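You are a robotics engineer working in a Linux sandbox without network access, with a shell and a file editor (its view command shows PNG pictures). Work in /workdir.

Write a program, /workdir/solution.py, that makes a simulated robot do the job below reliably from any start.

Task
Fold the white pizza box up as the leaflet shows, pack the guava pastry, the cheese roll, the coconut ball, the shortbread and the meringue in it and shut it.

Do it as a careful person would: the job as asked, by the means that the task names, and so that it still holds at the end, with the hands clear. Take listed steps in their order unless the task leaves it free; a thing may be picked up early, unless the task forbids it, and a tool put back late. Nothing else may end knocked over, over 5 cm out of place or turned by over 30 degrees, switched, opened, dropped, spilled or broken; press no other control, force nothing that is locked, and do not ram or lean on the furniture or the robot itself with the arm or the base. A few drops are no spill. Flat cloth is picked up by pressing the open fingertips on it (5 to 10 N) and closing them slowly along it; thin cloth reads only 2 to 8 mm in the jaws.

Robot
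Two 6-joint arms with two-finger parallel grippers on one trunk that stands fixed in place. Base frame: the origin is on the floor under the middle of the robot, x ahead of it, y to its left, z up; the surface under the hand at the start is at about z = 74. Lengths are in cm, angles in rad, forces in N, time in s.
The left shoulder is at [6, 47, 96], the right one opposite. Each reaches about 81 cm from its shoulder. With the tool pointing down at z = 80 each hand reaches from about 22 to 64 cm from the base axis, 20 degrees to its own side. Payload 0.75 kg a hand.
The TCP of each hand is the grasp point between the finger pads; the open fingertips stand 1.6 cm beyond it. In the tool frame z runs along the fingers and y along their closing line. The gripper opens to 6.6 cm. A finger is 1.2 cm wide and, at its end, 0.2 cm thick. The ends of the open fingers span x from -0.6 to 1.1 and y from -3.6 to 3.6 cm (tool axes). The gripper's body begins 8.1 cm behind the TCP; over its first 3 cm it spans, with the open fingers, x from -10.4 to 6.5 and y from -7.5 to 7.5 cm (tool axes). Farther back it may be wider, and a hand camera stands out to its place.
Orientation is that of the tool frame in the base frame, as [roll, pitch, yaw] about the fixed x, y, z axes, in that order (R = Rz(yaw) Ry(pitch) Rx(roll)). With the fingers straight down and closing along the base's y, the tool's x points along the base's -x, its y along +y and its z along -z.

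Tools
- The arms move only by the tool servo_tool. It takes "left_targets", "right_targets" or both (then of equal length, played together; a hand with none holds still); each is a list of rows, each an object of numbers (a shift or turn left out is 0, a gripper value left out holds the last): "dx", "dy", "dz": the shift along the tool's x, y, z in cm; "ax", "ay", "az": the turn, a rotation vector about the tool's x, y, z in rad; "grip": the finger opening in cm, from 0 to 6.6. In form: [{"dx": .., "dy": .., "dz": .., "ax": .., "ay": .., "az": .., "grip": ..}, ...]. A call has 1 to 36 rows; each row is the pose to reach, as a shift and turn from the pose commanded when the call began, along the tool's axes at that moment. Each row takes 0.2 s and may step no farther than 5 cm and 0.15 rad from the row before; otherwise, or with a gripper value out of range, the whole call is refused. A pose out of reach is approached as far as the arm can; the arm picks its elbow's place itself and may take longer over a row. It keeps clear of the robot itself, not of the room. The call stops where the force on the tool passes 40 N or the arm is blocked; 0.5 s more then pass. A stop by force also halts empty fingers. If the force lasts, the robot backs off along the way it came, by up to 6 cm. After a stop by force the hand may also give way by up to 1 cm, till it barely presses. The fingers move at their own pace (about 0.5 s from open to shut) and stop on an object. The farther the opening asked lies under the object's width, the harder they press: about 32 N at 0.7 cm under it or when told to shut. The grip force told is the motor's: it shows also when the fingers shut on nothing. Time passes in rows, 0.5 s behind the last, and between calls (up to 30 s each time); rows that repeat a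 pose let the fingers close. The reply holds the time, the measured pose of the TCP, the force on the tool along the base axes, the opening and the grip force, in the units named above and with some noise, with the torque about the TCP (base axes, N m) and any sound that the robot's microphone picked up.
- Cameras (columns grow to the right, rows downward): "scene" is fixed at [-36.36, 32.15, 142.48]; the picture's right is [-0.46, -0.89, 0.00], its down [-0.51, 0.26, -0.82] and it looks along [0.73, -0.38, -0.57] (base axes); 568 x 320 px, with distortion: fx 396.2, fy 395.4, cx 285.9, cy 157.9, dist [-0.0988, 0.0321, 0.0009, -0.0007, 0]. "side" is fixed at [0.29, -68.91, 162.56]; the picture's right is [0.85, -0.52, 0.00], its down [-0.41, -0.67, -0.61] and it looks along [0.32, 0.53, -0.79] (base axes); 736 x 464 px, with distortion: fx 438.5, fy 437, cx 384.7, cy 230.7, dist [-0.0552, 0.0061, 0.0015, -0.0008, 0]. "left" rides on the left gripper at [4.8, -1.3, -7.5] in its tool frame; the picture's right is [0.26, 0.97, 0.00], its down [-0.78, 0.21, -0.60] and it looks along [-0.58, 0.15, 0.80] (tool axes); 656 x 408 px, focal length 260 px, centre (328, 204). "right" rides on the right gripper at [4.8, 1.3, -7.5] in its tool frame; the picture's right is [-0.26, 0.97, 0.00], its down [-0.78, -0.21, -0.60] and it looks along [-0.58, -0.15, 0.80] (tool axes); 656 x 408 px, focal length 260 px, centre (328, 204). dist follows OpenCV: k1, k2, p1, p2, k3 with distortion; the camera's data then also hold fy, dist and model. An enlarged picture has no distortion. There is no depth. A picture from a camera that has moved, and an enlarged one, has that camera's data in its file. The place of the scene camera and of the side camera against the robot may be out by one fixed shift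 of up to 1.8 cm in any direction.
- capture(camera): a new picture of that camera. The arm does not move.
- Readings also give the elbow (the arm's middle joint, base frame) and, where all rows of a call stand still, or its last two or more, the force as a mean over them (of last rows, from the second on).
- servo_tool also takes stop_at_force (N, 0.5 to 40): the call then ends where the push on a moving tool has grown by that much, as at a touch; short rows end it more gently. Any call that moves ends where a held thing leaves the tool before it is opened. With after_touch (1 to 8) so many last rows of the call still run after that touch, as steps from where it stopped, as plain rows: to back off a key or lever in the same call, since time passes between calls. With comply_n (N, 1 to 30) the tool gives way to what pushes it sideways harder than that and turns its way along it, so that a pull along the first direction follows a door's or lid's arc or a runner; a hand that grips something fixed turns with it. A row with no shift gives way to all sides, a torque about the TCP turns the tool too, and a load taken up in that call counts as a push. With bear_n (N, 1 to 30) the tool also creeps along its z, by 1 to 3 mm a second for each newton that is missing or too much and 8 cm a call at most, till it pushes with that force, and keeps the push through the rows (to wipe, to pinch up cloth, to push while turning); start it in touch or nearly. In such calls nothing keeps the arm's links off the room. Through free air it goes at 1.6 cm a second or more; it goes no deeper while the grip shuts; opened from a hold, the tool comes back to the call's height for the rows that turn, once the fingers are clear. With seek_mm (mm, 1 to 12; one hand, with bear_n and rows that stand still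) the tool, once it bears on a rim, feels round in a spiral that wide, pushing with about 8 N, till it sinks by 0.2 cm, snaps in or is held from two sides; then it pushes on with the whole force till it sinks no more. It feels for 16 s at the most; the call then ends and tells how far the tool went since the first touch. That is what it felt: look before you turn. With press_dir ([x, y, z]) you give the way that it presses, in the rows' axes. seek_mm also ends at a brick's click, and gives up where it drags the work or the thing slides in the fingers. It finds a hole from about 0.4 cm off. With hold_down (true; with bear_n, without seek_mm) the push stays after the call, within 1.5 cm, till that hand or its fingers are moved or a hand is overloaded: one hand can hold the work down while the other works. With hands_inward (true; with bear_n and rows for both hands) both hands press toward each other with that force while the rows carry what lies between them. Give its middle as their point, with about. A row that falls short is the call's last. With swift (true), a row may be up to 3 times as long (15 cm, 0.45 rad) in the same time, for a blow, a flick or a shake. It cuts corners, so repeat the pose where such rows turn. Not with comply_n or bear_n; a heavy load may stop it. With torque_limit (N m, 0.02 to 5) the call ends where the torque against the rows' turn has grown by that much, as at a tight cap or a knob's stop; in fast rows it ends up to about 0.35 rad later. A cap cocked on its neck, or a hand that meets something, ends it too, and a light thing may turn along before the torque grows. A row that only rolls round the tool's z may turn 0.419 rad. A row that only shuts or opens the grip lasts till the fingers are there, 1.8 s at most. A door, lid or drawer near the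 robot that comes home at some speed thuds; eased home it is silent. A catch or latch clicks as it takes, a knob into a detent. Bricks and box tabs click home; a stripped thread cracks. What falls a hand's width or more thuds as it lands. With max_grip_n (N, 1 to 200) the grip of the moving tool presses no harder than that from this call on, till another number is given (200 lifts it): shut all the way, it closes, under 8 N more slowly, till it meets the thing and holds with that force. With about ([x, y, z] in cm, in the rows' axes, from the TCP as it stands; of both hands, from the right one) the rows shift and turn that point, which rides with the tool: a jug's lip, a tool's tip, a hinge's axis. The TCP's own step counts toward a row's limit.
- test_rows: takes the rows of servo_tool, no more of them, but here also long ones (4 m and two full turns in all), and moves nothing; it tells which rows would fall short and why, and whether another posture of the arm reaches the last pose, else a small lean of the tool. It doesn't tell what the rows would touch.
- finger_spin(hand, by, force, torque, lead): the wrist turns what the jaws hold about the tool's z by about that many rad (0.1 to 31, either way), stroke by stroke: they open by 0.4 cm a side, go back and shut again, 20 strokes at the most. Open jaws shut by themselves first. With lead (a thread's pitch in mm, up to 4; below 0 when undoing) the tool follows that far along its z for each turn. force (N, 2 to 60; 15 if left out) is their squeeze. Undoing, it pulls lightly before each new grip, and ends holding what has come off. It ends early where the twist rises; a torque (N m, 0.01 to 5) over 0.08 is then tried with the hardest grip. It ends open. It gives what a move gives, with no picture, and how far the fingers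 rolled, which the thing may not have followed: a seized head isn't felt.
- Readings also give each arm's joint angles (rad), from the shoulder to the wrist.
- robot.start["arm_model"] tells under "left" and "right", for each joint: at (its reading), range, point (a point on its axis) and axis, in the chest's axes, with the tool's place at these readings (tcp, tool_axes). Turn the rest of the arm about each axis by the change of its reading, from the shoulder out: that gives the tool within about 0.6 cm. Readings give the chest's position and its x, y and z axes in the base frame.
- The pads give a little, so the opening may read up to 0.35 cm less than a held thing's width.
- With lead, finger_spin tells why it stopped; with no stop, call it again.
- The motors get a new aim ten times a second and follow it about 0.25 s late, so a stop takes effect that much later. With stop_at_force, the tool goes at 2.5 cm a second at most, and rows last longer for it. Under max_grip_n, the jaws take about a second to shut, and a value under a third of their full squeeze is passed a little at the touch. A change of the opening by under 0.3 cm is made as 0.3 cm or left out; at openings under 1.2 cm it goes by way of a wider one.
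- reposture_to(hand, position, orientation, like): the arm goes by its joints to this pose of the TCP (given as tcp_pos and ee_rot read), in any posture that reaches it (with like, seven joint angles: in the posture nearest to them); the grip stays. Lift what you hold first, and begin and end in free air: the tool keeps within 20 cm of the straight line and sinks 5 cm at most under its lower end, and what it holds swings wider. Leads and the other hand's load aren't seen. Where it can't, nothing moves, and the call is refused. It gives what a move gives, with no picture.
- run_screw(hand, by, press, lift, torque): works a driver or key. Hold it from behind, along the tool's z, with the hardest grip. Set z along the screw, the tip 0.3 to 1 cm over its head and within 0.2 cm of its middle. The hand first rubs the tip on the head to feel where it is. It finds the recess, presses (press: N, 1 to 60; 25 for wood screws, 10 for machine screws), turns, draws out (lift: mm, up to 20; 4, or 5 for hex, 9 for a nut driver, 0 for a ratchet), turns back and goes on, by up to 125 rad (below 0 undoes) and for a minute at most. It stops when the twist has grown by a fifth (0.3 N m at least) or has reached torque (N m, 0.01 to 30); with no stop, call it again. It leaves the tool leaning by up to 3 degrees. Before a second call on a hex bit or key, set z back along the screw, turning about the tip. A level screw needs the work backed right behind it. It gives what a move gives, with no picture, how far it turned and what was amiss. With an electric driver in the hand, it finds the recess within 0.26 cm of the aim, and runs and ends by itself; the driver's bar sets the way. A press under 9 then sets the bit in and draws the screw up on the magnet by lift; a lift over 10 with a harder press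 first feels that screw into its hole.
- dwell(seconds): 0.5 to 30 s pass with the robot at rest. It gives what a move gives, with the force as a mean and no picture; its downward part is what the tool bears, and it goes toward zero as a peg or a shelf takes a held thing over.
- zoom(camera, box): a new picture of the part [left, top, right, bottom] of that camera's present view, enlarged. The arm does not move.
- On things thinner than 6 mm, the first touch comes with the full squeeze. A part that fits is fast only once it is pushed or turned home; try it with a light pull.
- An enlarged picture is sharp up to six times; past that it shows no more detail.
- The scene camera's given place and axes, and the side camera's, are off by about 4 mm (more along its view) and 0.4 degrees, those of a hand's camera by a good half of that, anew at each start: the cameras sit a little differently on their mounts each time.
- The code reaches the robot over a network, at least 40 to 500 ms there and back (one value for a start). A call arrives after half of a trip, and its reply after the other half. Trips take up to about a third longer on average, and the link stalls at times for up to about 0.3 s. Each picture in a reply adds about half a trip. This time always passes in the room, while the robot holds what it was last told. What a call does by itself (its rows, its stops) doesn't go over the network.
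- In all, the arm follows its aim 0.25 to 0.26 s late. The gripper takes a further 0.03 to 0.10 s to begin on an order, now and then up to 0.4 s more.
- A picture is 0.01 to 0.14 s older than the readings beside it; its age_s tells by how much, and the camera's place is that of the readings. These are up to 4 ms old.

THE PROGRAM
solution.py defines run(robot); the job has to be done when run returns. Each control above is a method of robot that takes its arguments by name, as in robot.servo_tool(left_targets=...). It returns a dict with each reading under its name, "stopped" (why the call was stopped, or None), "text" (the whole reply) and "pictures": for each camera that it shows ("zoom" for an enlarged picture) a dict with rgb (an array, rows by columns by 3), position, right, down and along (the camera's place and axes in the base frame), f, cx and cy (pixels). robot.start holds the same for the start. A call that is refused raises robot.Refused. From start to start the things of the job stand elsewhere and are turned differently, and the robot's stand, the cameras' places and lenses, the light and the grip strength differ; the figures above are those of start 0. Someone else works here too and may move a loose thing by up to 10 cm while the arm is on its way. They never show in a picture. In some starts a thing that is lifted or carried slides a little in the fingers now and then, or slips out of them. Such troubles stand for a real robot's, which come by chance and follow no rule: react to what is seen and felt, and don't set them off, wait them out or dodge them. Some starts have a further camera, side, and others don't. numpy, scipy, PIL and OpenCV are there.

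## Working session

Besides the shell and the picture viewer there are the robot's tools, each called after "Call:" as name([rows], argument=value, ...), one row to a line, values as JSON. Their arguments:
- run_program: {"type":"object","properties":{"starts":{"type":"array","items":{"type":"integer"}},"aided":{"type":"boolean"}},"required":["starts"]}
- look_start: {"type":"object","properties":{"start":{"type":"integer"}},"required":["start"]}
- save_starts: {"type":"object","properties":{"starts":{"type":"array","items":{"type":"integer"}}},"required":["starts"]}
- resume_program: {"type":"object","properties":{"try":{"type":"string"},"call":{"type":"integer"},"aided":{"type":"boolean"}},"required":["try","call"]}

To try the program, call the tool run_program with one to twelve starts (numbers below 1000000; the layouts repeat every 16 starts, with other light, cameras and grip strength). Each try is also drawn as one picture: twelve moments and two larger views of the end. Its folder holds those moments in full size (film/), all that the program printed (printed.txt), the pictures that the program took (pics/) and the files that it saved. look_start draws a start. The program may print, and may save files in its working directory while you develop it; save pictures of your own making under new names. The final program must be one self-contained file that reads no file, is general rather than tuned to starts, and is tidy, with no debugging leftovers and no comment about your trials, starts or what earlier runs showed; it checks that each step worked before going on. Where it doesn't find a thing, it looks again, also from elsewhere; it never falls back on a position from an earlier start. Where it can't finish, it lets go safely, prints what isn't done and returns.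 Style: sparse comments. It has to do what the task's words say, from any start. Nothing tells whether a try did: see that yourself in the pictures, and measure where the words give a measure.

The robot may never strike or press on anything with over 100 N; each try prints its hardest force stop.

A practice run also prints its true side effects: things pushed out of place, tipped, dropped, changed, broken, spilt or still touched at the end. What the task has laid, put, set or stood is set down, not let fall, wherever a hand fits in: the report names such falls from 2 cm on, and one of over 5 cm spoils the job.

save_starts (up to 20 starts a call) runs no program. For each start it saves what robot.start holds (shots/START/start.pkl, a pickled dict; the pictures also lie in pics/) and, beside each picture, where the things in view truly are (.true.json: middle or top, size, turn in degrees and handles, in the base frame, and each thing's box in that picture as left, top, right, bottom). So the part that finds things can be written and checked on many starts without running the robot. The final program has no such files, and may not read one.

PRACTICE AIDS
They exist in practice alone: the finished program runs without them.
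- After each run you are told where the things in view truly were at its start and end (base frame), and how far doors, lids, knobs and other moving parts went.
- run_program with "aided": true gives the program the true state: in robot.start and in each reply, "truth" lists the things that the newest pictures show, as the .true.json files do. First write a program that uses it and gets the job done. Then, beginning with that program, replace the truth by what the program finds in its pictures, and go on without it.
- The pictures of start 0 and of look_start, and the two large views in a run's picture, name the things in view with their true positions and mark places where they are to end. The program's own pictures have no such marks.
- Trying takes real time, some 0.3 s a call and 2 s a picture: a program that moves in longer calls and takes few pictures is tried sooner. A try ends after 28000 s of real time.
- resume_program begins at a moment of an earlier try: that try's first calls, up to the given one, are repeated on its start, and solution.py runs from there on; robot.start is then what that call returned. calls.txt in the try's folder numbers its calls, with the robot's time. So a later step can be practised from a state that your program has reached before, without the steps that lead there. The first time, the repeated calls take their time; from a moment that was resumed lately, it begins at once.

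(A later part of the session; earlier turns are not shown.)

```bash
cd /workdir; ls; ls dev; wc -l dev/*.py; cat solution.py
```

```text
all_scene.png
bak
dev
ed.py
exp
lay.png
lg.sh
mont.py
pics
runs
shots
solution.py
start0
v.png
__pycache__
an1.py
an2.py
an3.py
an4.py
arm.py
base0.py
dbg.py
fingerfit.py
fit0.py
fold.py
hands.py
last.sh
lay.py
lid.py
model.py
mosaic.npy
pack.py
pastry.py
rig.py
roll.py
scene.py
sheet.py
sim.py
tracing.py
util.py
    20 dev/an1.py
    38 dev/an2.py
    19 dev/an3.py
     9 dev/an4.py
   125 dev/arm.py
    29 dev/base0.py
   112 dev/dbg.py
    42 dev/fingerfit.py
    37 dev/fit0.py
   232 dev/fold.py
   317 dev/hands.py
    20 dev/lay.py
   152 dev/lid.py
   192 dev/model.py
   279 dev/pack.py
    69 dev/pastry.py
   310 dev/rig.py
   178 dev/roll.py
    54 dev/scene.py
    16 dev/sheet.py
   145 dev/sim.py
    26 dev/tracing.py
    29 dev/util.py
  2450 total
import sys; sys.path[:0]=['/workdir/dev','/workdir/exp']
from tracing import *
from pack import *
def run(robot):
    g=restore(robot,'047_start3','375',traced(Packer))
    def go():
        g.load=None; g.last={}; g.x[27]+=1.2; g.store(g.x,g.P); g.loose={}; g.packed={}; g.vacated=[]
        g.see_lid([{'back': a, 'lid': 4, 'flap': 80} for a in (25, 12, 38, 0)])
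        g.pack()
        g.note('packed')
        g.use('right'); g.see_lid([{'back':g.folds['back']}])
        g.shut_lid()
        g.park('left'); g.park('right')
    guard(go)
```

```bash
cd /workdir; cp -r dev bak/dev_1346; cat dev/model.py dev/arm.py
```

```text
import numpy as np
import cv2
from scipy.spatial.transform import Rotation as Rot

THICK = 0.28
UP = np.array([0.0, 0.0, 1.0])


def rv(v):
    return Rot.from_rotvec(v).as_matrix()


def rvec(R):
    return Rot.from_matrix(R).as_rotvec()


def frame(R=np.eye(3), p=(0, 0, 0)):
    T = np.eye(4)
    T[:3, :3], T[:3, 3] = R, p
    return T


def apply(T, P):
    return np.asarray(P, float) @ T[:3, :3].T + T[:3, 3]


def turn_about(point, vec):
    R = rv(vec)
    return frame(R, np.asarray(point, float) - R @ np.asarray(point, float))


def both(half):
    return half + [(-x, y) for x, y in half[::-1]]


def make_panels():
    """name: (parent, point on the crease, way the panel lies from it, flat outline)"""
    p = {
        'base': (None, (0, 0), (0, 1), both([(11.15, -9.65), (11.15, 9.65)])),
        'front': ('base', (0, 9.65), (0, 1), both([(11.25, 9.65), (11.25, 14.45)])),
        'top': ('front', (0, 14.45), (0, 1), both([(10.87, 14.45), (10.85, 15.14)])),
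        'inner': ('top', (0, 15.14), (0, 1), both([(10.85, 15.14), (10.55, 19.72)])),
        'back': ('base', (0, -9.65), (0, -1), both([(11.15, -14.45), (11.15, -9.65)])),
        'lid': ('back', (0, -14.45), (0, -1), both([(10.7, -32.78), (10.7, -14.45)])),
        'flap': ('lid', (0, -32.78), (0, -1), both([(9.03, -36.9), (10.22, -32.78)])),
    }
    wing = [(10.7, -32.22), (14.7, -30.7), (14.7, -19.55), (13.95, -18.0), (13.1, -16.75),
            (12.25, -15.85), (11.45, -15.3), (10.7, -15.12)]
    front_ear = [(11.45, 9.32), (15.73, 9.32), (15.73, 13.27), (14.7, 15.3), (11.45, 15.3)]
    back_ear = [(11.45, -14.95), (14.75, -14.95), (15.73, -12.95), (15.73, -9.32), (11.45, -9.32)]
    side = [(11.15, -9.38), (15.95, -9.38), (15.95, 9.38), (11.15, 9.38)]
    for s, n in ((1, '+'), (-1, '-')):
        def put(poly):
            return [(s * x, y) for x, y in poly[::s]]
        p['side' + n] = ('base', (s * 11.15, 0), (s, 0), put(side))
        p['fear' + n] = ('side' + n, (s * 13.6, 9.32), (0, 1), put(front_ear))
        p['bear' + n] = ('side' + n, (s * 13.6, -9.32), (0, -1), put(back_ear))
        p['wing' + n] = ('lid', (s * 10.65, -23.6), (s, 0), put(wing))
    return p


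PANELS = make_panels()
SLOTS = [[(s * x, y) for x, y in [(4.34, 8.75), (4.34, 9.2), (7.96, 9.2), (7.96, 8.75)][::s]]
         for s in (1, -1)]


def panel_frames(folds):
    """Where each panel's flat coordinates lie in the box frame, for folds in degrees."""
    F = {'base': frame(p=(0, 0, THICK / 2))}
    for name, (parent, point, way, _) in PANELS.items():
        if parent:
            axis = np.array([way[1], -way[0], 0.0]) * np.radians(folds.get(name, 0.0))
            F[name] = F[parent] @ turn_about((*point, 0), axis)
    return F


def make_prisms():
    out = {}
    for name, (_, _, _, poly) in PANELS.items():
        a = np.array(poly)
        d = np.roll(a, -1, 0) - a
        n = np.c_[d[:, 1], -d[:, 0], 0 * d[:, 0]] / np.linalg.norm(d, axis=1)[:, None]
        out[name] = (np.vstack([UP, -UP, n]), np.r_[THICK / 2, THICK / 2, (n[:, :2] * a).sum(1)])
    return out


PRISMS = make_prisms()


def cast(F, eye, rays):
    """Depth, panel number and face normal where each ray meets the box."""
    depth = np.full(len(rays), np.inf)
    which = np.full(len(rays), -1)
    face = np.zeros(len(rays), int)
    normal = np.zeros((len(rays), 3))
    for k, (name, (n, d)) in enumerate(PRISMS.items()):
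        n = n @ F[name][:3, :3].T
        gap = d + n @ (F[name][:3, 3] - eye)
        rate = rays @ n.T
        t = gap / np.where(abs(rate) < 1e-9, 1e-9, rate)
        entry = np.where(rate < 0, t, -np.inf)
        near, far = entry.max(1), np.where(rate >= 0, t, np.inf).min(1)
        hit = (near < far) & (near > 0) & (near < depth)
        depth[hit], which[hit], face[hit] = near[hit], k, entry.argmax(1)[hit]
        normal[hit] = n[face[hit]]
    return depth, which, face, normal


def make_samples(step=0.45):
    names, pts, outs, slot = [], [], [], []
    polys = [(n, v[3], False) for n, v in PANELS.items()] + [('base', s, True) for s in SLOTS]
    for name, poly, is_slot in polys:
        a = np.array(poly)
        for p, q in zip(a, np.roll(a, -1, 0)):
            length = np.linalg.norm(q - p)
            n = max(1, int(length / step))
            for u in (np.arange(n) + 0.5) / n:
                names.append(name)
                pts.append([*(p + u * (q - p)), 0])
                outs.append([(q - p)[1] / length, -(q - p)[0] / length, 0])
                slot.append(is_slot)
    index = np.array([list(PANELS).index(n) for n in names])
    return index, np.array(pts), np.array(outs), np.array(slot)


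S_PANEL, S_POINT, S_OUT, S_SLOT = make_samples()


class View:
    """A picture with its camera; pose is the camera's frame (right, down, along)."""

    def __init__(self, pic):
        self.rgb = np.asarray(pic['rgb'])
        self.h, self.w = self.rgb.shape[:2]
        self.K = np.array([[pic['f'], 0, pic['cx'] - 0.5],
                           [0, pic.get('fy', pic['f']), pic['cy'] - 0.5], [0, 0, 1.0]])
        self.dist = np.array(pic['dist'] if pic.get('dist') is not None else np.zeros(5), float)
        axes = np.c_[pic['right'], pic['down'], pic['along']]
        self.pose = frame(Rot.from_matrix(axes).as_matrix(), pic['position'])

    def project(self, pose, P):
        Q = (np.asarray(P, float) - pose[:3, 3]) @ pose[:3, :3]
        z = np.maximum(Q[..., 2], 1e-3)
        x, y = Q[..., 0] / z, Q[..., 1] / z
        k1, k2, p1, p2, k3 = self.dist
        r = np.minimum(x * x + y * y, 2.0)
        g = 1 + r * (k1 + r * (k2 + r * k3))
        x, y = x * g + 2 * p1 * x * y + p2 * (r + 2 * x * x), y * g + p1 * (r + 2 * y * y) + 2 * p2 * x * y
        return np.stack([self.K[0, 2] + self.K[0, 0] * x, self.K[1, 2] + self.K[1, 1] * y], -1)

    def rays(self, pose, uv):
        xy = cv2.undistortPoints(np.asarray(uv, float).reshape(-1, 1, 2), self.K, self.dist)[:, 0]
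        d = np.c_[xy, np.ones(len(xy))] @ pose[:3, :3].T
        return d / np.linalg.norm(d, axis=1)[:, None]

    def inside(self, uv, margin=2):
        return ((uv[..., 0] >= margin) & (uv[..., 0] < self.w - 1 - margin)
                & (uv[..., 1] >= margin) & (uv[..., 1] < self.h - 1 - margin))


def place_samples(F, index, local):
    M = np.array([F[n] for n in PANELS])[index]
    return np.einsum('nij,nj->ni', M[:, :3, :3], local) + M[:, :3, 3]


def visible_edges(view, pose, folds):
    """Edge points of the faces that the camera sees: panel, flat place, pixel, normal, kind."""
    F = panel_frames(folds)
    eye = pose[:3, 3]
    facing = np.array([np.sign((eye - F[n][:3, 3]) @ F[n][:3, 2]) for n in PANELS])
    local = S_POINT + np.outer(facing[S_PANEL], UP) * THICK / 2
    P = place_samples(F, S_PANEL, local)
    uv = view.project(pose, P)
    along = view.project(pose, place_samples(F, S_PANEL, local + 0.05 * np.cross(UP, S_OUT))) - uv
    out = view.project(pose, place_samples(F, S_PANEL, local + 0.05 * S_OUT)) - uv
    n = np.c_[along[:, 1], -along[:, 0]] / (np.linalg.norm(along, axis=1)[:, None] + 1e-9)
    n *= np.sign((n * out).sum(1))[:, None]
    keep = np.flatnonzero(view.inside(uv) & ((P - eye) @ pose[:3, 2] > 2))
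    if not len(keep):
        return S_PANEL[keep], local[keep], uv[keep], n[keep], keep
    _, which, face, normal = cast(F, eye, view.rays(pose, uv[keep] - 1.2 * n[keep]))
    d1, _, face1, normal1 = cast(F, eye, view.rays(pose, uv[keep] + 1.2 * n[keep]))
    d2, _, _, _ = cast(F, eye, view.rays(pose, uv[keep] + (2 + view.K[0, 0] * THICK / np.linalg.norm(P[keep] - eye, axis=1))[:, None] * n[keep]))
    own = (which == S_PANEL[keep]) & (face < 2)
    behind = d1 - np.linalg.norm(P[keep] - eye, axis=1)
    free = np.isinf(d1) | ((face1 >= 2) & np.isinf(d2)) | S_SLOT[keep]
    step = (behind > 1.0) | (face1 >= 2)
    bend = (normal * normal1).sum(1) < 0.8
    kind = np.where(free, 0, np.where(step, 1, np.where(bend, 2, -1)))
    ok = own & (kind >= 0)
    keep = keep[ok]
    return S_PANEL[keep], local[keep], uv[keep], n[keep], kind[ok]
from model import *

TABLE = 74.0
TIP = np.array([0.3, 0.0, 1.6])
DOWN = np.diag([-1.0, 1.0, -1.0])
JOINTS = [0, 1, 3, 4, 5, 6]
STIFFNESS = 100 * np.array([74.0, 230, 222, 47, 170, 10])
MOUNT = {'left': frame(rv([-0.543, -0.418, 1.264]), [4.76, -1.258, -7.504]),
         'right': frame(rv([-0.448, -0.582, 1.760]), [4.775, 1.262, -7.464])}


def inv(T):
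    return frame(T[:3, :3].T, -T[:3, :3].T @ T[:3, 3])


def gap(A, B):
    """Shift and turn that take pose A to pose B, in the outer frame's axes."""
    return np.r_[B[:3, 3] - A[:3, 3], rvec(B[:3, :3] @ A[:3, :3].T)]


def nudge(T, d):
    return frame(rv(d[3:]) @ T[:3, :3], T[:3, 3] + d[:3])


class Arm:
    """Kinematics of one arm. Poses are those of the point between the fingertips."""

    def __init__(self, side, start):
        m = start['arm_model'][side]
        chest = frame(np.array(start['chest axes']).T, start['chest position'])
        self.side = side
        self.at = np.array(m['at'])[JOINTS]
        self.range = np.array(m['range'])[JOINTS]
        self.point = apply(chest, np.array(m['point'])[JOINTS])
        self.axis = np.array(m['axis'])[JOINTS] @ chest[:3, :3].T
        self.axis /= np.linalg.norm(self.axis, axis=1)[:, None]
        self.cross = [np.cross(np.eye(3), a) for a in self.axis]
        self.home = chest @ frame(Rot.from_matrix(np.array(m['tool_axes']).T).as_matrix(), m['tcp'])
        self.cal = np.zeros(15)
        self.band = np.radians([0.2, 0.55, 0.5, 0.25, 0.2, 0.35])
        self.bias = np.zeros(6)
        self.doubt = np.tile(np.diag(np.radians([0.4, 0.15]) ** 2), (6, 1, 1))
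        self.read(start)
        self.settle()
        self.grip = self.opening

    def settle(self):
        """Take the reading as the command, as the robot does after a stop."""
        self.aim, self.sent = self.q.copy(), self.chain(self.q)[0]
        self.way, self.push, self.led = np.zeros(6), np.zeros(6), np.zeros(6)
        self.doubt[:, 0, 0] += np.radians(0.4) ** 2

    def lead(self, q, push):
        """How far the joints' commands must lie ahead for a force and torque at the tips."""
        if not push.any():
            return np.zeros(6)
        T, J, _ = self.chain(q)
        return J.T @ np.r_[push[:3], push[3:] + np.cross(T[:3, :3] @ TIP, push[:3])] / STIFFNESS

    def chain(self, q):
        R, p = np.eye(3), np.zeros(3)
        axes, points = np.zeros((6, 3)), np.zeros((6, 3))
        for i, a in enumerate(q - self.at):
            axes[i], points[i] = R @ self.axis[i], R @ self.point[i] + p
            K = self.cross[i]
            R = R @ (np.eye(3) + np.sin(a) * K + (1 - np.cos(a)) * K @ K)
            p = points[i] - R @ self.point[i]
        T = frame(R, p) @ self.home
        return T, np.vstack([np.cross(axes, T[:3, 3] - points).T, axes.T]), points

    def invert(self, T, q, steps=12):
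        for _ in range(steps):
            now, J, _ = self.chain(q)
            e = gap(now, T) * [1, 1, 1, 20, 20, 20]
            if e @ e < 1e-5:
                break
            J = J * np.array([1, 1, 1, 20, 20, 20])[:, None]
            step = np.linalg.solve(J.T @ J + 0.05 * np.eye(6), J.T @ e)
            q = q + step / max(1.0, abs(step).max() / 0.4)
        return q, np.linalg.norm(e)

    def read(self, reply):
        s = self.side
        T = frame(Rot.from_euler('xyz', reply[s + '_ee_rot']).as_matrix(), reply[s + '_tcp_pos'])
        joints = np.array(reply[s + '_joint angles'])[JOINTS]
        self.q = (joints + self.invert(T, joints)[0]) / 2
        self.opening = reply[s + '_opening']
        self.force = np.array(reply[s + '_wrist_force'])

    def tool(self, q, cal=None):
        cal = self.cal if cal is None else cal
        return frame(p=cal[12:]) @ self.chain(q + cal[:6])[0]

    def camera(self, cal=None):
        cal = self.cal if cal is None else cal
        return self.tool(self.q, cal) @ nudge(MOUNT[self.side], np.r_[cal[6:9], cal[9:12]])

    def pose(self, q=None):
        return self.tool(self.q if q is None else q) @ frame(p=TIP)

    def solve(self, T, q, steps=12):
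        q, miss = self.invert(frame(p=-self.cal[12:]) @ T @ frame(p=-TIP), q + self.cal[:6], steps)
        return q - self.cal[:6], miss

    def allows(self, q):
        return bool((q > self.range[:, 0] + 0.04).all() and (q < self.range[:, 1] - 0.04).all() and q[2] > 0.36 and q[4] > 0.17)

    def slack(self, T):
        """About how far the wrist would lie within the arm's length."""
        return 61.5 - np.linalg.norm(T[:3, 3] - 21.6 * T[:3, 2] - self.point[1])

    def spans(self, T):
        return self.slack(T) > 0

    def posture(self, T):
        """Joint angles for a pose with the elbow up and the wrist not flipped, or None."""
        if not self.spans(T):
            return None
        wrist = T[:3, 3] - 21.6 * T[:3, 2] - self.point[1]
        swing = np.arctan2(wrist[1], wrist[0]) * np.sign(self.axis[0][2])
        q = np.array([swing, 0.3, 1.3, 0.0, 1.5, 0.0])
        q[5] = rvec(self.pose(q)[:3, :3].T @ T[:3, :3])[2]
        q, miss = self.solve(T, q, 40)
        q[5] = (q[5] + np.pi) % (2 * np.pi) - np.pi
        return q if miss < 0.1 and self.allows(q) else None
```

```bash
cd /workdir; cat dev/rig.py dev/scene.py
```

```text
from arm import *
import time

FOLDS = [n for n in PANELS if n != 'base']
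CAL = {'right': slice(0, 15), 'left': slice(15, 30)}
CAM = {'scene': slice(30, 36), 'side': slice(36, 42)}
BOX, FOLD = slice(42, 45), slice(45, 45 + len(FOLDS))


def sample(img, uv):
    uv = uv.astype(np.float32)
    return cv2.remap(img, uv[..., 0], uv[..., 1], cv2.INTER_LINEAR, borderMode=cv2.BORDER_REPLICATE)


def finger_edges(opening):
    rows = []
    a, b = np.array([0.8, opening / 2 + 0.015, 1.6]), np.array([-0.21, opening / 2 + 0.015, 1.6])
    for s in (1, -1):
        for p, d, u in ((a, b - a, np.linspace(0.25, 0.75, 6)),
                        (b, [-1.747, 0.471, -5], np.linspace(0.08, 0.85, 14)),
                        (a + [0, 0.15, 0], [0.989, 2.234, -5], np.linspace(0.08, 0.6, 12))):
            rows.append(np.c_[p + np.outer(u, d), np.tile(d, (len(u), 1))] * [1, s, 1, 1, s, 1])
    return np.vstack(rows)


def finger_mask(view, mount, opening, loaded=False):
    mask = np.zeros((view.h, view.w), np.uint8)
    if loaded:
        uv = view.project(mount, [(x, y * opening / 2, z) for x in (-3, 3.6) for y in (-1, 1) for z in (-0.8, 2)])
        cv2.fillConvexPoly(mask, cv2.convexHull(uv.astype(np.int32)), 1)
    for s in (1, -1):
        pts = [(x, s * (opening / 2 + y), z) for z, xs, ys in
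               ((1.6, (-0.21, 0.8), (0, 0.2)), (-3.0, (-1.85, 1.75), (0.4, 2.3)),
                (-5.0, (-2.7, 2.5), (0.6, 3.1)), (-7.5, (-2.7, 2.0), (0.6, 3.1)))
               for x in xs for y in ys]
        uv = np.clip(view.project(mount, pts), -3000, 3000)
        cv2.fillConvexPoly(mask, cv2.convexHull(uv.astype(np.int32)), 1)
    return cv2.dilate(mask, np.ones((7, 7), np.uint8))


class Edges:
    """Edge strengths of a picture along given normals."""

    def __init__(self, view, mask=None):
        rgb = cv2.GaussianBlur(view.rgb.astype(np.float32), (0, 0), 0.7)
        white = rgb.min(2)
        top = np.percentile(white, 98)
        self.view = view
        self.white = (white / top).astype(np.float32)
        self.hidden = (np.zeros_like(white) if mask is None else mask).astype(np.float32)
        dark = (rgb.max(2) < 0.3 * top).astype(np.uint8)
        dark = cv2.morphologyEx(dark, cv2.MORPH_OPEN, np.ones((7, 7), np.uint8))
        self.hidden = np.maximum(self.hidden, cv2.dilate(dark, np.ones((3, 3), np.uint8)))

    def profile(self, uv, n, kind, reach):
        s = np.arange(-reach - 2, reach + 2.01, 0.5)
        pts = uv[:, None] + s[None, :, None] * n[:, None]
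        w = sample(self.white, pts)
        inner, outer = w[:, 2:-6], w[:, 6:-2]
        g = (inner - outer) / np.maximum(np.maximum(inner, outer), 0.4)
        g = np.where(kind[:, None] == 0, g, abs(g) * 2)
        seen = (sample(self.hidden, pts[:, 4:-4]) < 0.1) & self.view.inside(pts[:, 4:-4])
        return s[4:-4], np.where(seen & (w[:, :-8] > 0.3), np.minimum(g, 0.35) + 0.05 * g, 0), seen

    def match(self, uv, n, kind, reach):
        s, g, seen = self.profile(uv, n, kind, reach)
        k = np.clip((g * np.exp(-0.5 * (s / reach) ** 2)).argmax(1), 1, len(s) - 2)
        r = np.arange(len(k))
        wide = sample(self.white, uv[:, None] + (s[k][:, None] + np.arange(-2.5, 2.6, 0.5))[..., None] * n[:, None])
        slope = wide[:, :-1] - wide[:, 1:]
        slope = np.maximum(slope * np.sign(slope[:, 3:7].sum(1))[:, None], 0) ** 2 + 1e-9
        off = s[k] + slope @ np.arange(-2.25, 2.3, 0.5) / slope.sum(1)
        return off, g[r, k] > 0.08, seen[:, len(s) // 2]


class Rig:
    def __init__(self, robot):
        self.robot = robot
        self.arms = {s: Arm(s, robot.start) for s in CAL}
        self.x = np.zeros(FOLD.stop)
        arm = [0.02, 0.01, 0.01, 0.06, 0.06, 0.06] + [0.2] * 3 + [0.004] * 3
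        self.P = np.diag(np.square(arm + [0.01, 0.01, 0.3] + arm + [1.0, 1.0, 0.3]
                                   + ([1.5] * 3 + [0.008] * 3) * 2 + [1.5, 1.5, 0.05] + [0.1] * len(FOLDS)))
        self.reply = robot.start
        self.load = None
        self.clicks = 0

    def box(self, x=None):
        bx, by, turn = (self.x if x is None else x)[BOX]
        return frame(rv([0, 0, turn]), [bx, by, TABLE])

    @property
    def folds(self):
        return dict(zip(FOLDS, self.x[FOLD]))

    def expect(self, name, angle, spread):
        i = FOLD.start + FOLDS.index(name)
        self.x[i] = angle
        self.P[i, :] = self.P[:, i] = 0
        self.P[i, i] = spread ** 2

    def loosen(self, shift, turn):
        self.P[BOX, BOX] += np.diag([shift, shift, turn]) ** 2

    def store(self, x, P):
        self.x, self.P = x, (P + P.T) / 2
        for s, arm in self.arms.items():
            arm.cal = x[CAL[s]]

    def eye(self, camera, view, x):
        if camera in CAL:
            return inv(self.box(x)) @ self.arms[camera].camera(x[CAL[camera]])
        return inv(self.box(x)) @ nudge(view.pose, x[CAM[camera]])

    def picture(self, camera):
        return View(self.robot.capture(camera=camera)['pictures'][camera])

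    def hidden(self, camera, view):
        if camera not in CAL:
            return np.zeros((view.h, view.w), np.uint8)
        arm = self.arms[camera]
        return finger_mask(view, nudge(MOUNT[camera], arm.cal[6:12]), arm.opening, self.load == camera)

    def fit_mount(self, side, view):
        arm, part = self.arms[side], slice(CAL[side].start + 6, CAL[side].start + 12)
        E = finger_edges(arm.opening)
        value = cv2.GaussianBlur(view.rgb.astype(np.float32).max(2), (0, 0), 0.6)
        d, prior = self.x[part].copy(), np.linalg.inv(self.P[part, part])
        for reach in (16, 8, 4, 3):
            def pixels(d, pts=E[:, :3]):
                return view.project(nudge(MOUNT[side], d), pts)
            uv = pixels(d)
            t = pixels(d, E[:, :3] + 0.01 * E[:, 3:]) - uv
            n = np.c_[t[:, 1], -t[:, 0]] / np.linalg.norm(t, axis=1)[:, None]
            core = np.repeat(pixels(d, [[0, s * (arm.opening / 2 + 0.5), -1] for s in (1, -1)]), len(E) // 2, 0)
            n *= np.sign(((uv - core) * n).sum(1))[:, None]
            s = np.arange(-reach - 1, reach + 1.01, 0.25)
            p = sample(value, uv[:, None] + s[None, :, None] * n[:, None])
            g = np.where(p[:, :-8] < 110, p[:, 8:] - p[:, :-8], 0)
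            ok = (g.max(1) > 30) & view.inside(uv)
            target = uv + s[4:-4][g.argmax(1)][:, None] * n
            for _ in range(3):
                e = ((pixels(d) - target) * n).sum(1)
                J = np.stack([((pixels(d + h) - pixels(d)) * n).sum(1) / 1e-4 for h in 1e-4 * np.eye(6)], 1)
                scale = max(0.6, reach / 5)
                w = ok / (scale ** 2 + e ** 2) * 0.3
                H = J.T @ (J * w[:, None]) + prior
                d = d - np.linalg.solve(H, J.T @ (w * e) + prior @ (d - self.x[part]))
        if (ok & (abs(e) < 1)).sum() < 30:
            return False
        self.x[part] = d
        self.P[part, part] = np.linalg.inv(H) + np.diag([0.03] * 3 + [0.0] * 3) ** 2
        self.store(self.x, self.P)
        return True

    def fit(self, camera, view, guess, P, reaches):
        """Fit the box to one picture; gives the new state, its covariance and the match."""
        edges = Edges(view, self.hidden(camera, view))
        pose0, folds0 = self.eye(camera, view, self.x), guess[FOLD]
        m = 6 + len(FOLDS)
        G = np.zeros((m, len(self.x)))
        G[6:, FOLD] = np.eye(len(FOLDS))
        for i in np.r_[CAL.get(camera) or CAM[camera], BOX]:
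            x = self.x.copy()
            x[i] += 1e-5
            G[:6, i] = gap(pose0, self.eye(camera, view, x)) / 1e-5
        S = G @ P @ G.T + np.diag([0.04] * 3 + [0.0015] * 3 + [0.3] * len(FOLDS)) ** 2
        prior = np.linalg.inv(S)
        y = np.r_[gap(pose0, self.eye(camera, view, guess)), 0 * folds0]
        free = list(range(6)) + [i for i in range(6, m) if S[i, i] > 0.5]

        def unpack(y):
            return nudge(pose0, y[:6]), dict(zip(FOLDS, folds0 + y[6:]))

        for reach in reaches:
            index, local, uv, n, kind = visible_edges(view, *unpack(y))
            if len(index) < 10:
                return None
            off, found, seen = edges.match(uv, n, kind, reach)
            target = uv + off[:, None] * n

            def misfit(y):
                pose, folds = unpack(y)
                return ((view.project(pose, place_samples(panel_frames(folds), index, local)) - target) * n).sum(1)

            e = misfit(y)
            J = np.zeros((len(e), m))
            for i in free:
                J[:, i] = (misfit(y + 1e-4 * np.eye(m)[i]) - e) / 1e-4
            scale, step = max(0.7, reach / 4), np.zeros(m)
            for _ in range(5):
                w = found * np.where(kind == 0, 0.3, 0.15) / (1 + ((e + J @ step) / scale) ** 2) ** 2 / scale ** 2
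                H = J.T @ (J * w[:, None]) + prior
                step = -np.linalg.solve(H, J.T @ (w * e) + prior @ y)
            y, e = y + step, e + J @ step
        gain = P @ G.T @ prior
        good = found & (abs(e) < 1.5)
        outline = seen & (kind == 0)
        missed, there = (np.bincount(index[k], minlength=len(PANELS)) for k in (outline & ~good, outline))
        return dict(missing=[list(PANELS)[i] for i in np.argsort(-missed) if i and missed[i] > max(5, 0.45 * there[i])],
                    x=np.r_[self.x[:FOLD.start], folds0] + gain @ y, P=P - gain @ (S - np.linalg.inv(H)) @ gain.T, before=P,
                    score=good.sum() - 1.5 * (seen & ~good).sum() - y @ prior @ y / 2,
                    count=int(good.sum()), share=(good & outline).sum() / max(1, outline.sum()),
                    surprise=float(y @ prior @ y), pose=unpack(y)[0], folds=unpack(y)[1])

    def plan(self, arm, path, speed=2.5, spin=0.11):
        """Rows of joint angles, opening and push through (pose, opening[, push]) points."""
        rows, q, last, grip, push = [], arm.aim, arm.pose(arm.aim), arm.grip, arm.push
        for T, opening, *more in path:
            d = gap(last, T)
            load = more[0] if more else np.zeros(6)
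            opening = grip if opening is None else opening
            n = max(1, int(np.ceil(max(np.linalg.norm(d[:3]) / speed, np.linalg.norm(d[3:]) / spin,
                                       np.linalg.norm((load - push)[:3]) / 7) - 0.01)))
            u0 = 0.0
            for end in np.arange(1, n + 1) / n:
                while u0 < end:
                    u = end
                    ahead, miss = arm.solve(nudge(last, d * u), q)
                    parts = np.ceil(abs(ahead - q).max() / (1.6 * spin))
                    if parts > 1:
                        u = u0 + (end - u0) / parts
                        ahead, miss = arm.solve(nudge(last, d * u), q)
                    if miss > 0.1 or not arm.allows(ahead) or len(rows) > 400:
                        raise OutOfReach(f'{arm.side} hand: {T[:3, 3].round(1)}')
                    q, u0 = ahead, u
                    rows.append((q, grip + (opening - grip) * u, push + (load - push) * u))
            last, grip, push = T, opening, load
        return rows

    def send(self, plans, **options):
        """Play joint rows, leading each joint by its friction band and by the push wanted."""
        total = max(len(p) for p in plans.values())
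        for first in range(0, total, 34):
            targets, last = {}, {}
            for side, rows in plans.items():
                arm, out, before = self.arms[side], [], np.eye(4)
                for k in range(first, min(first + 34, total)):
                    q, grip, push = rows[min(k, len(rows) - 1)]
                    lead = arm.lead(q, push)
                    arm.way = np.clip(arm.way + (q + lead - arm.aim - arm.led) / np.radians(0.15), -1, 1)
                    T = arm.chain(q + lead + arm.bias + arm.band * arm.way)[0]
                    arm.aim, arm.grip, arm.push, arm.led = q, grip, push, lead
                    d = gap(np.eye(4), inv(arm.sent) @ T)
                    step = gap(before, frame(rv(d[3:]), d[:3]))
                    step /= max(1.0, np.linalg.norm(step[:3]) / 4.9, np.linalg.norm(step[3:]) / 0.147)
                    before = nudge(before, step)
                    d, T = gap(np.eye(4), before), arm.sent @ before
                    out.append(dict(zip(('dx', 'dy', 'dz', 'ax', 'ay', 'az', 'grip'),
                                        map(float, [*d, np.clip(grip, 0, 6.6)]))))
                targets[side + '_targets'], last[side] = out + out[-1:], T
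            self.reply = self.robot.servo_tool(**targets, **options)
            self.clicks += self.reply['text'].count('click')
            for side, arm in self.arms.items():
                arm.read(self.reply)
                arm.sent = last.get(side, arm.sent)
            if self.reply['stopped'] or 'out of reach' in self.reply['text']:
                for side in plans:
                    self.arms[side].settle()
                return False
        return True

    def move(self, side, path, speed=2.5, spin=0.11, **options):
        return self.send({side: self.plan(self.arms[side], path, speed, spin)}, **options)

    def route(self, side, poses, opening=None, straight=True):
        """Straight lines or the joints' own arcs through free air, the wrist turning within its range."""
        arm = self.arms[side]
        path, q = [], arm.aim
        for T in poses:
            goal = arm.posture(T)
            if goal is None:
                raise OutOfReach(f'{side} hand: {T[:3, 3].round(1)}')
            p0 = arm.pose(q)[:3, 3]
            n = int(abs(goal - q)[3:].max() / 0.5 if straight else abs(goal - q).max() / 0.1) + 1
            for u in np.arange(1, n + 1) / n:
                P = arm.pose(q + u * (goal - q))
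                path.append((frame(P[:3, :3], p0 + u * (T[:3, 3] - p0)) if straight else P, opening))
            q = goal
        return path

    def travel(self, side, poses, opening=None, speed=3.8):
        arm = self.arms[side]
        try:
            rows = self.plan(arm, self.route(side, poses, opening), speed, 0.125)
        except OutOfReach:
            rows = self.plan(arm, self.route(side, poses, opening, False), speed, 0.125)
        ok = self.send({side: rows})
        if ok:
            self.learn(side)
        return ok

    def learn(self, side):
        """In free air, what is left between aim and reading is the servo's own error."""
        arm = self.arms[side]
        for j in range(6):
            h = np.array([1.0, arm.way[j]])
            P = arm.doubt[j] + np.diag(np.radians([0.08, 0.02]) ** 2)
            gain = P @ h / (h @ P @ h + np.radians(0.12) ** 2)
            arm.bias[j], arm.band[j] = [arm.bias[j], arm.band[j]] + gain * (arm.aim[j] - arm.q[j])
            arm.doubt[j] = P - np.outer(gain, h @ P)
        arm.band = np.clip(arm.band, 0.001, 0.02)

    def error(self, side):
        arm = self.arms[side]
        return gap(arm.pose(arm.aim), arm.pose())


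class OutOfReach(Exception):
    pass
from rig import *

CELL = 0.5
GRID = np.stack(np.meshgrid(np.arange(5, 90, CELL), np.arange(-100, 60, CELL), indexing='ij'), -1)


def cells(P):
    ij = np.clip(((P[..., :2] - GRID[0, 0]) / CELL).round().astype(int), 0, np.array(GRID.shape[:2]) - 1)
    return ij[..., 0], ij[..., 1]


def balanced(view):
    """The picture scaled so that the white card reads 1 in each colour."""
    rgb = cv2.GaussianBlur(view.rgb.astype(np.float32), (0, 0), 1.0)
    low = rgb.min(2)
    bright = (low > np.percentile(low, 90)) & (low < 250)
    return rgb / np.maximum(np.median(rgb[bright], 0) if bright.sum() > 500 else np.full(3, 255.0), 60)


def surfaces(view):
    """Masks of white card and of the bare teal table."""
    r, g, b = np.moveaxis(balanced(view), 2, 0)
    low, high = np.minimum(np.minimum(r, g), b), np.maximum(np.maximum(r, g), b)
    return (low > 0.55) & (low > 0.82 * high), (g > 0.17) & (r < 0.89 * g) & (b < 1.16 * g) & (b > 0.75 * g)


def on_table(view, pose, masks, z=TABLE):
    """Picture masks laid out on the table's grid."""
    P = np.dstack([GRID, np.full(GRID.shape[:2], z)])
    uv = view.project(pose, P)
    seen = view.inside(uv) & ((P - pose[:3, 3]) @ pose[:3, 2] > 3)
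    return [seen & (sample(m.astype(np.float32), uv) > 0.5) for m in masks]


def locate(rig, camera, view, folds, turns):
    """Best place and turn for the box's outline in one picture."""
    pose, box = rig.box() @ rig.eye(camera, view, rig.x), rig.box()
    white, _ = surfaces(view)
    free = ~rig.hidden(camera, view).astype(bool)
    white, free = on_table(view, pose, [white & free, free])
    vote = np.pad(np.where(white, 1.0, -1.0) * free, 100).astype(np.float32)
    F, eye, best = panel_frames(folds), pose[:3, 3], (-np.inf,)
    for turn in turns:
        shape = np.zeros((201, 201), np.uint8)
        for name, (_, _, _, poly) in PANELS.items():
            P = apply(box @ frame(rv(UP * turn)) @ F[name], np.c_[poly, np.zeros(len(poly))])
            P = eye + (P - eye) * ((eye[2] - TABLE) / np.maximum(eye[2] - P[:, 2:], 3))
            cv2.fillPoly(shape, [np.round((P - box[:3, 3])[:, 1::-1] / CELL + 100).astype(np.int32)], 1)
        outer, inner = (cv2.morphologyEx(shape, op, np.ones((7, 7), np.uint8)) for op in (cv2.MORPH_DILATE, cv2.MORPH_ERODE))
        weight = (0.3 * shape + 2.0 * shape - inner - outer).astype(np.float32)
        score = cv2.matchTemplate(vote, weight, cv2.TM_CCORR) * (GRID[..., 0] < 60)
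        i = np.unravel_index(score.argmax(), score.shape)
        best = max(best, (score[i] * CELL ** 2, *GRID[i], rig.x[BOX][2] + turn))
    return np.array(best[1:])
```

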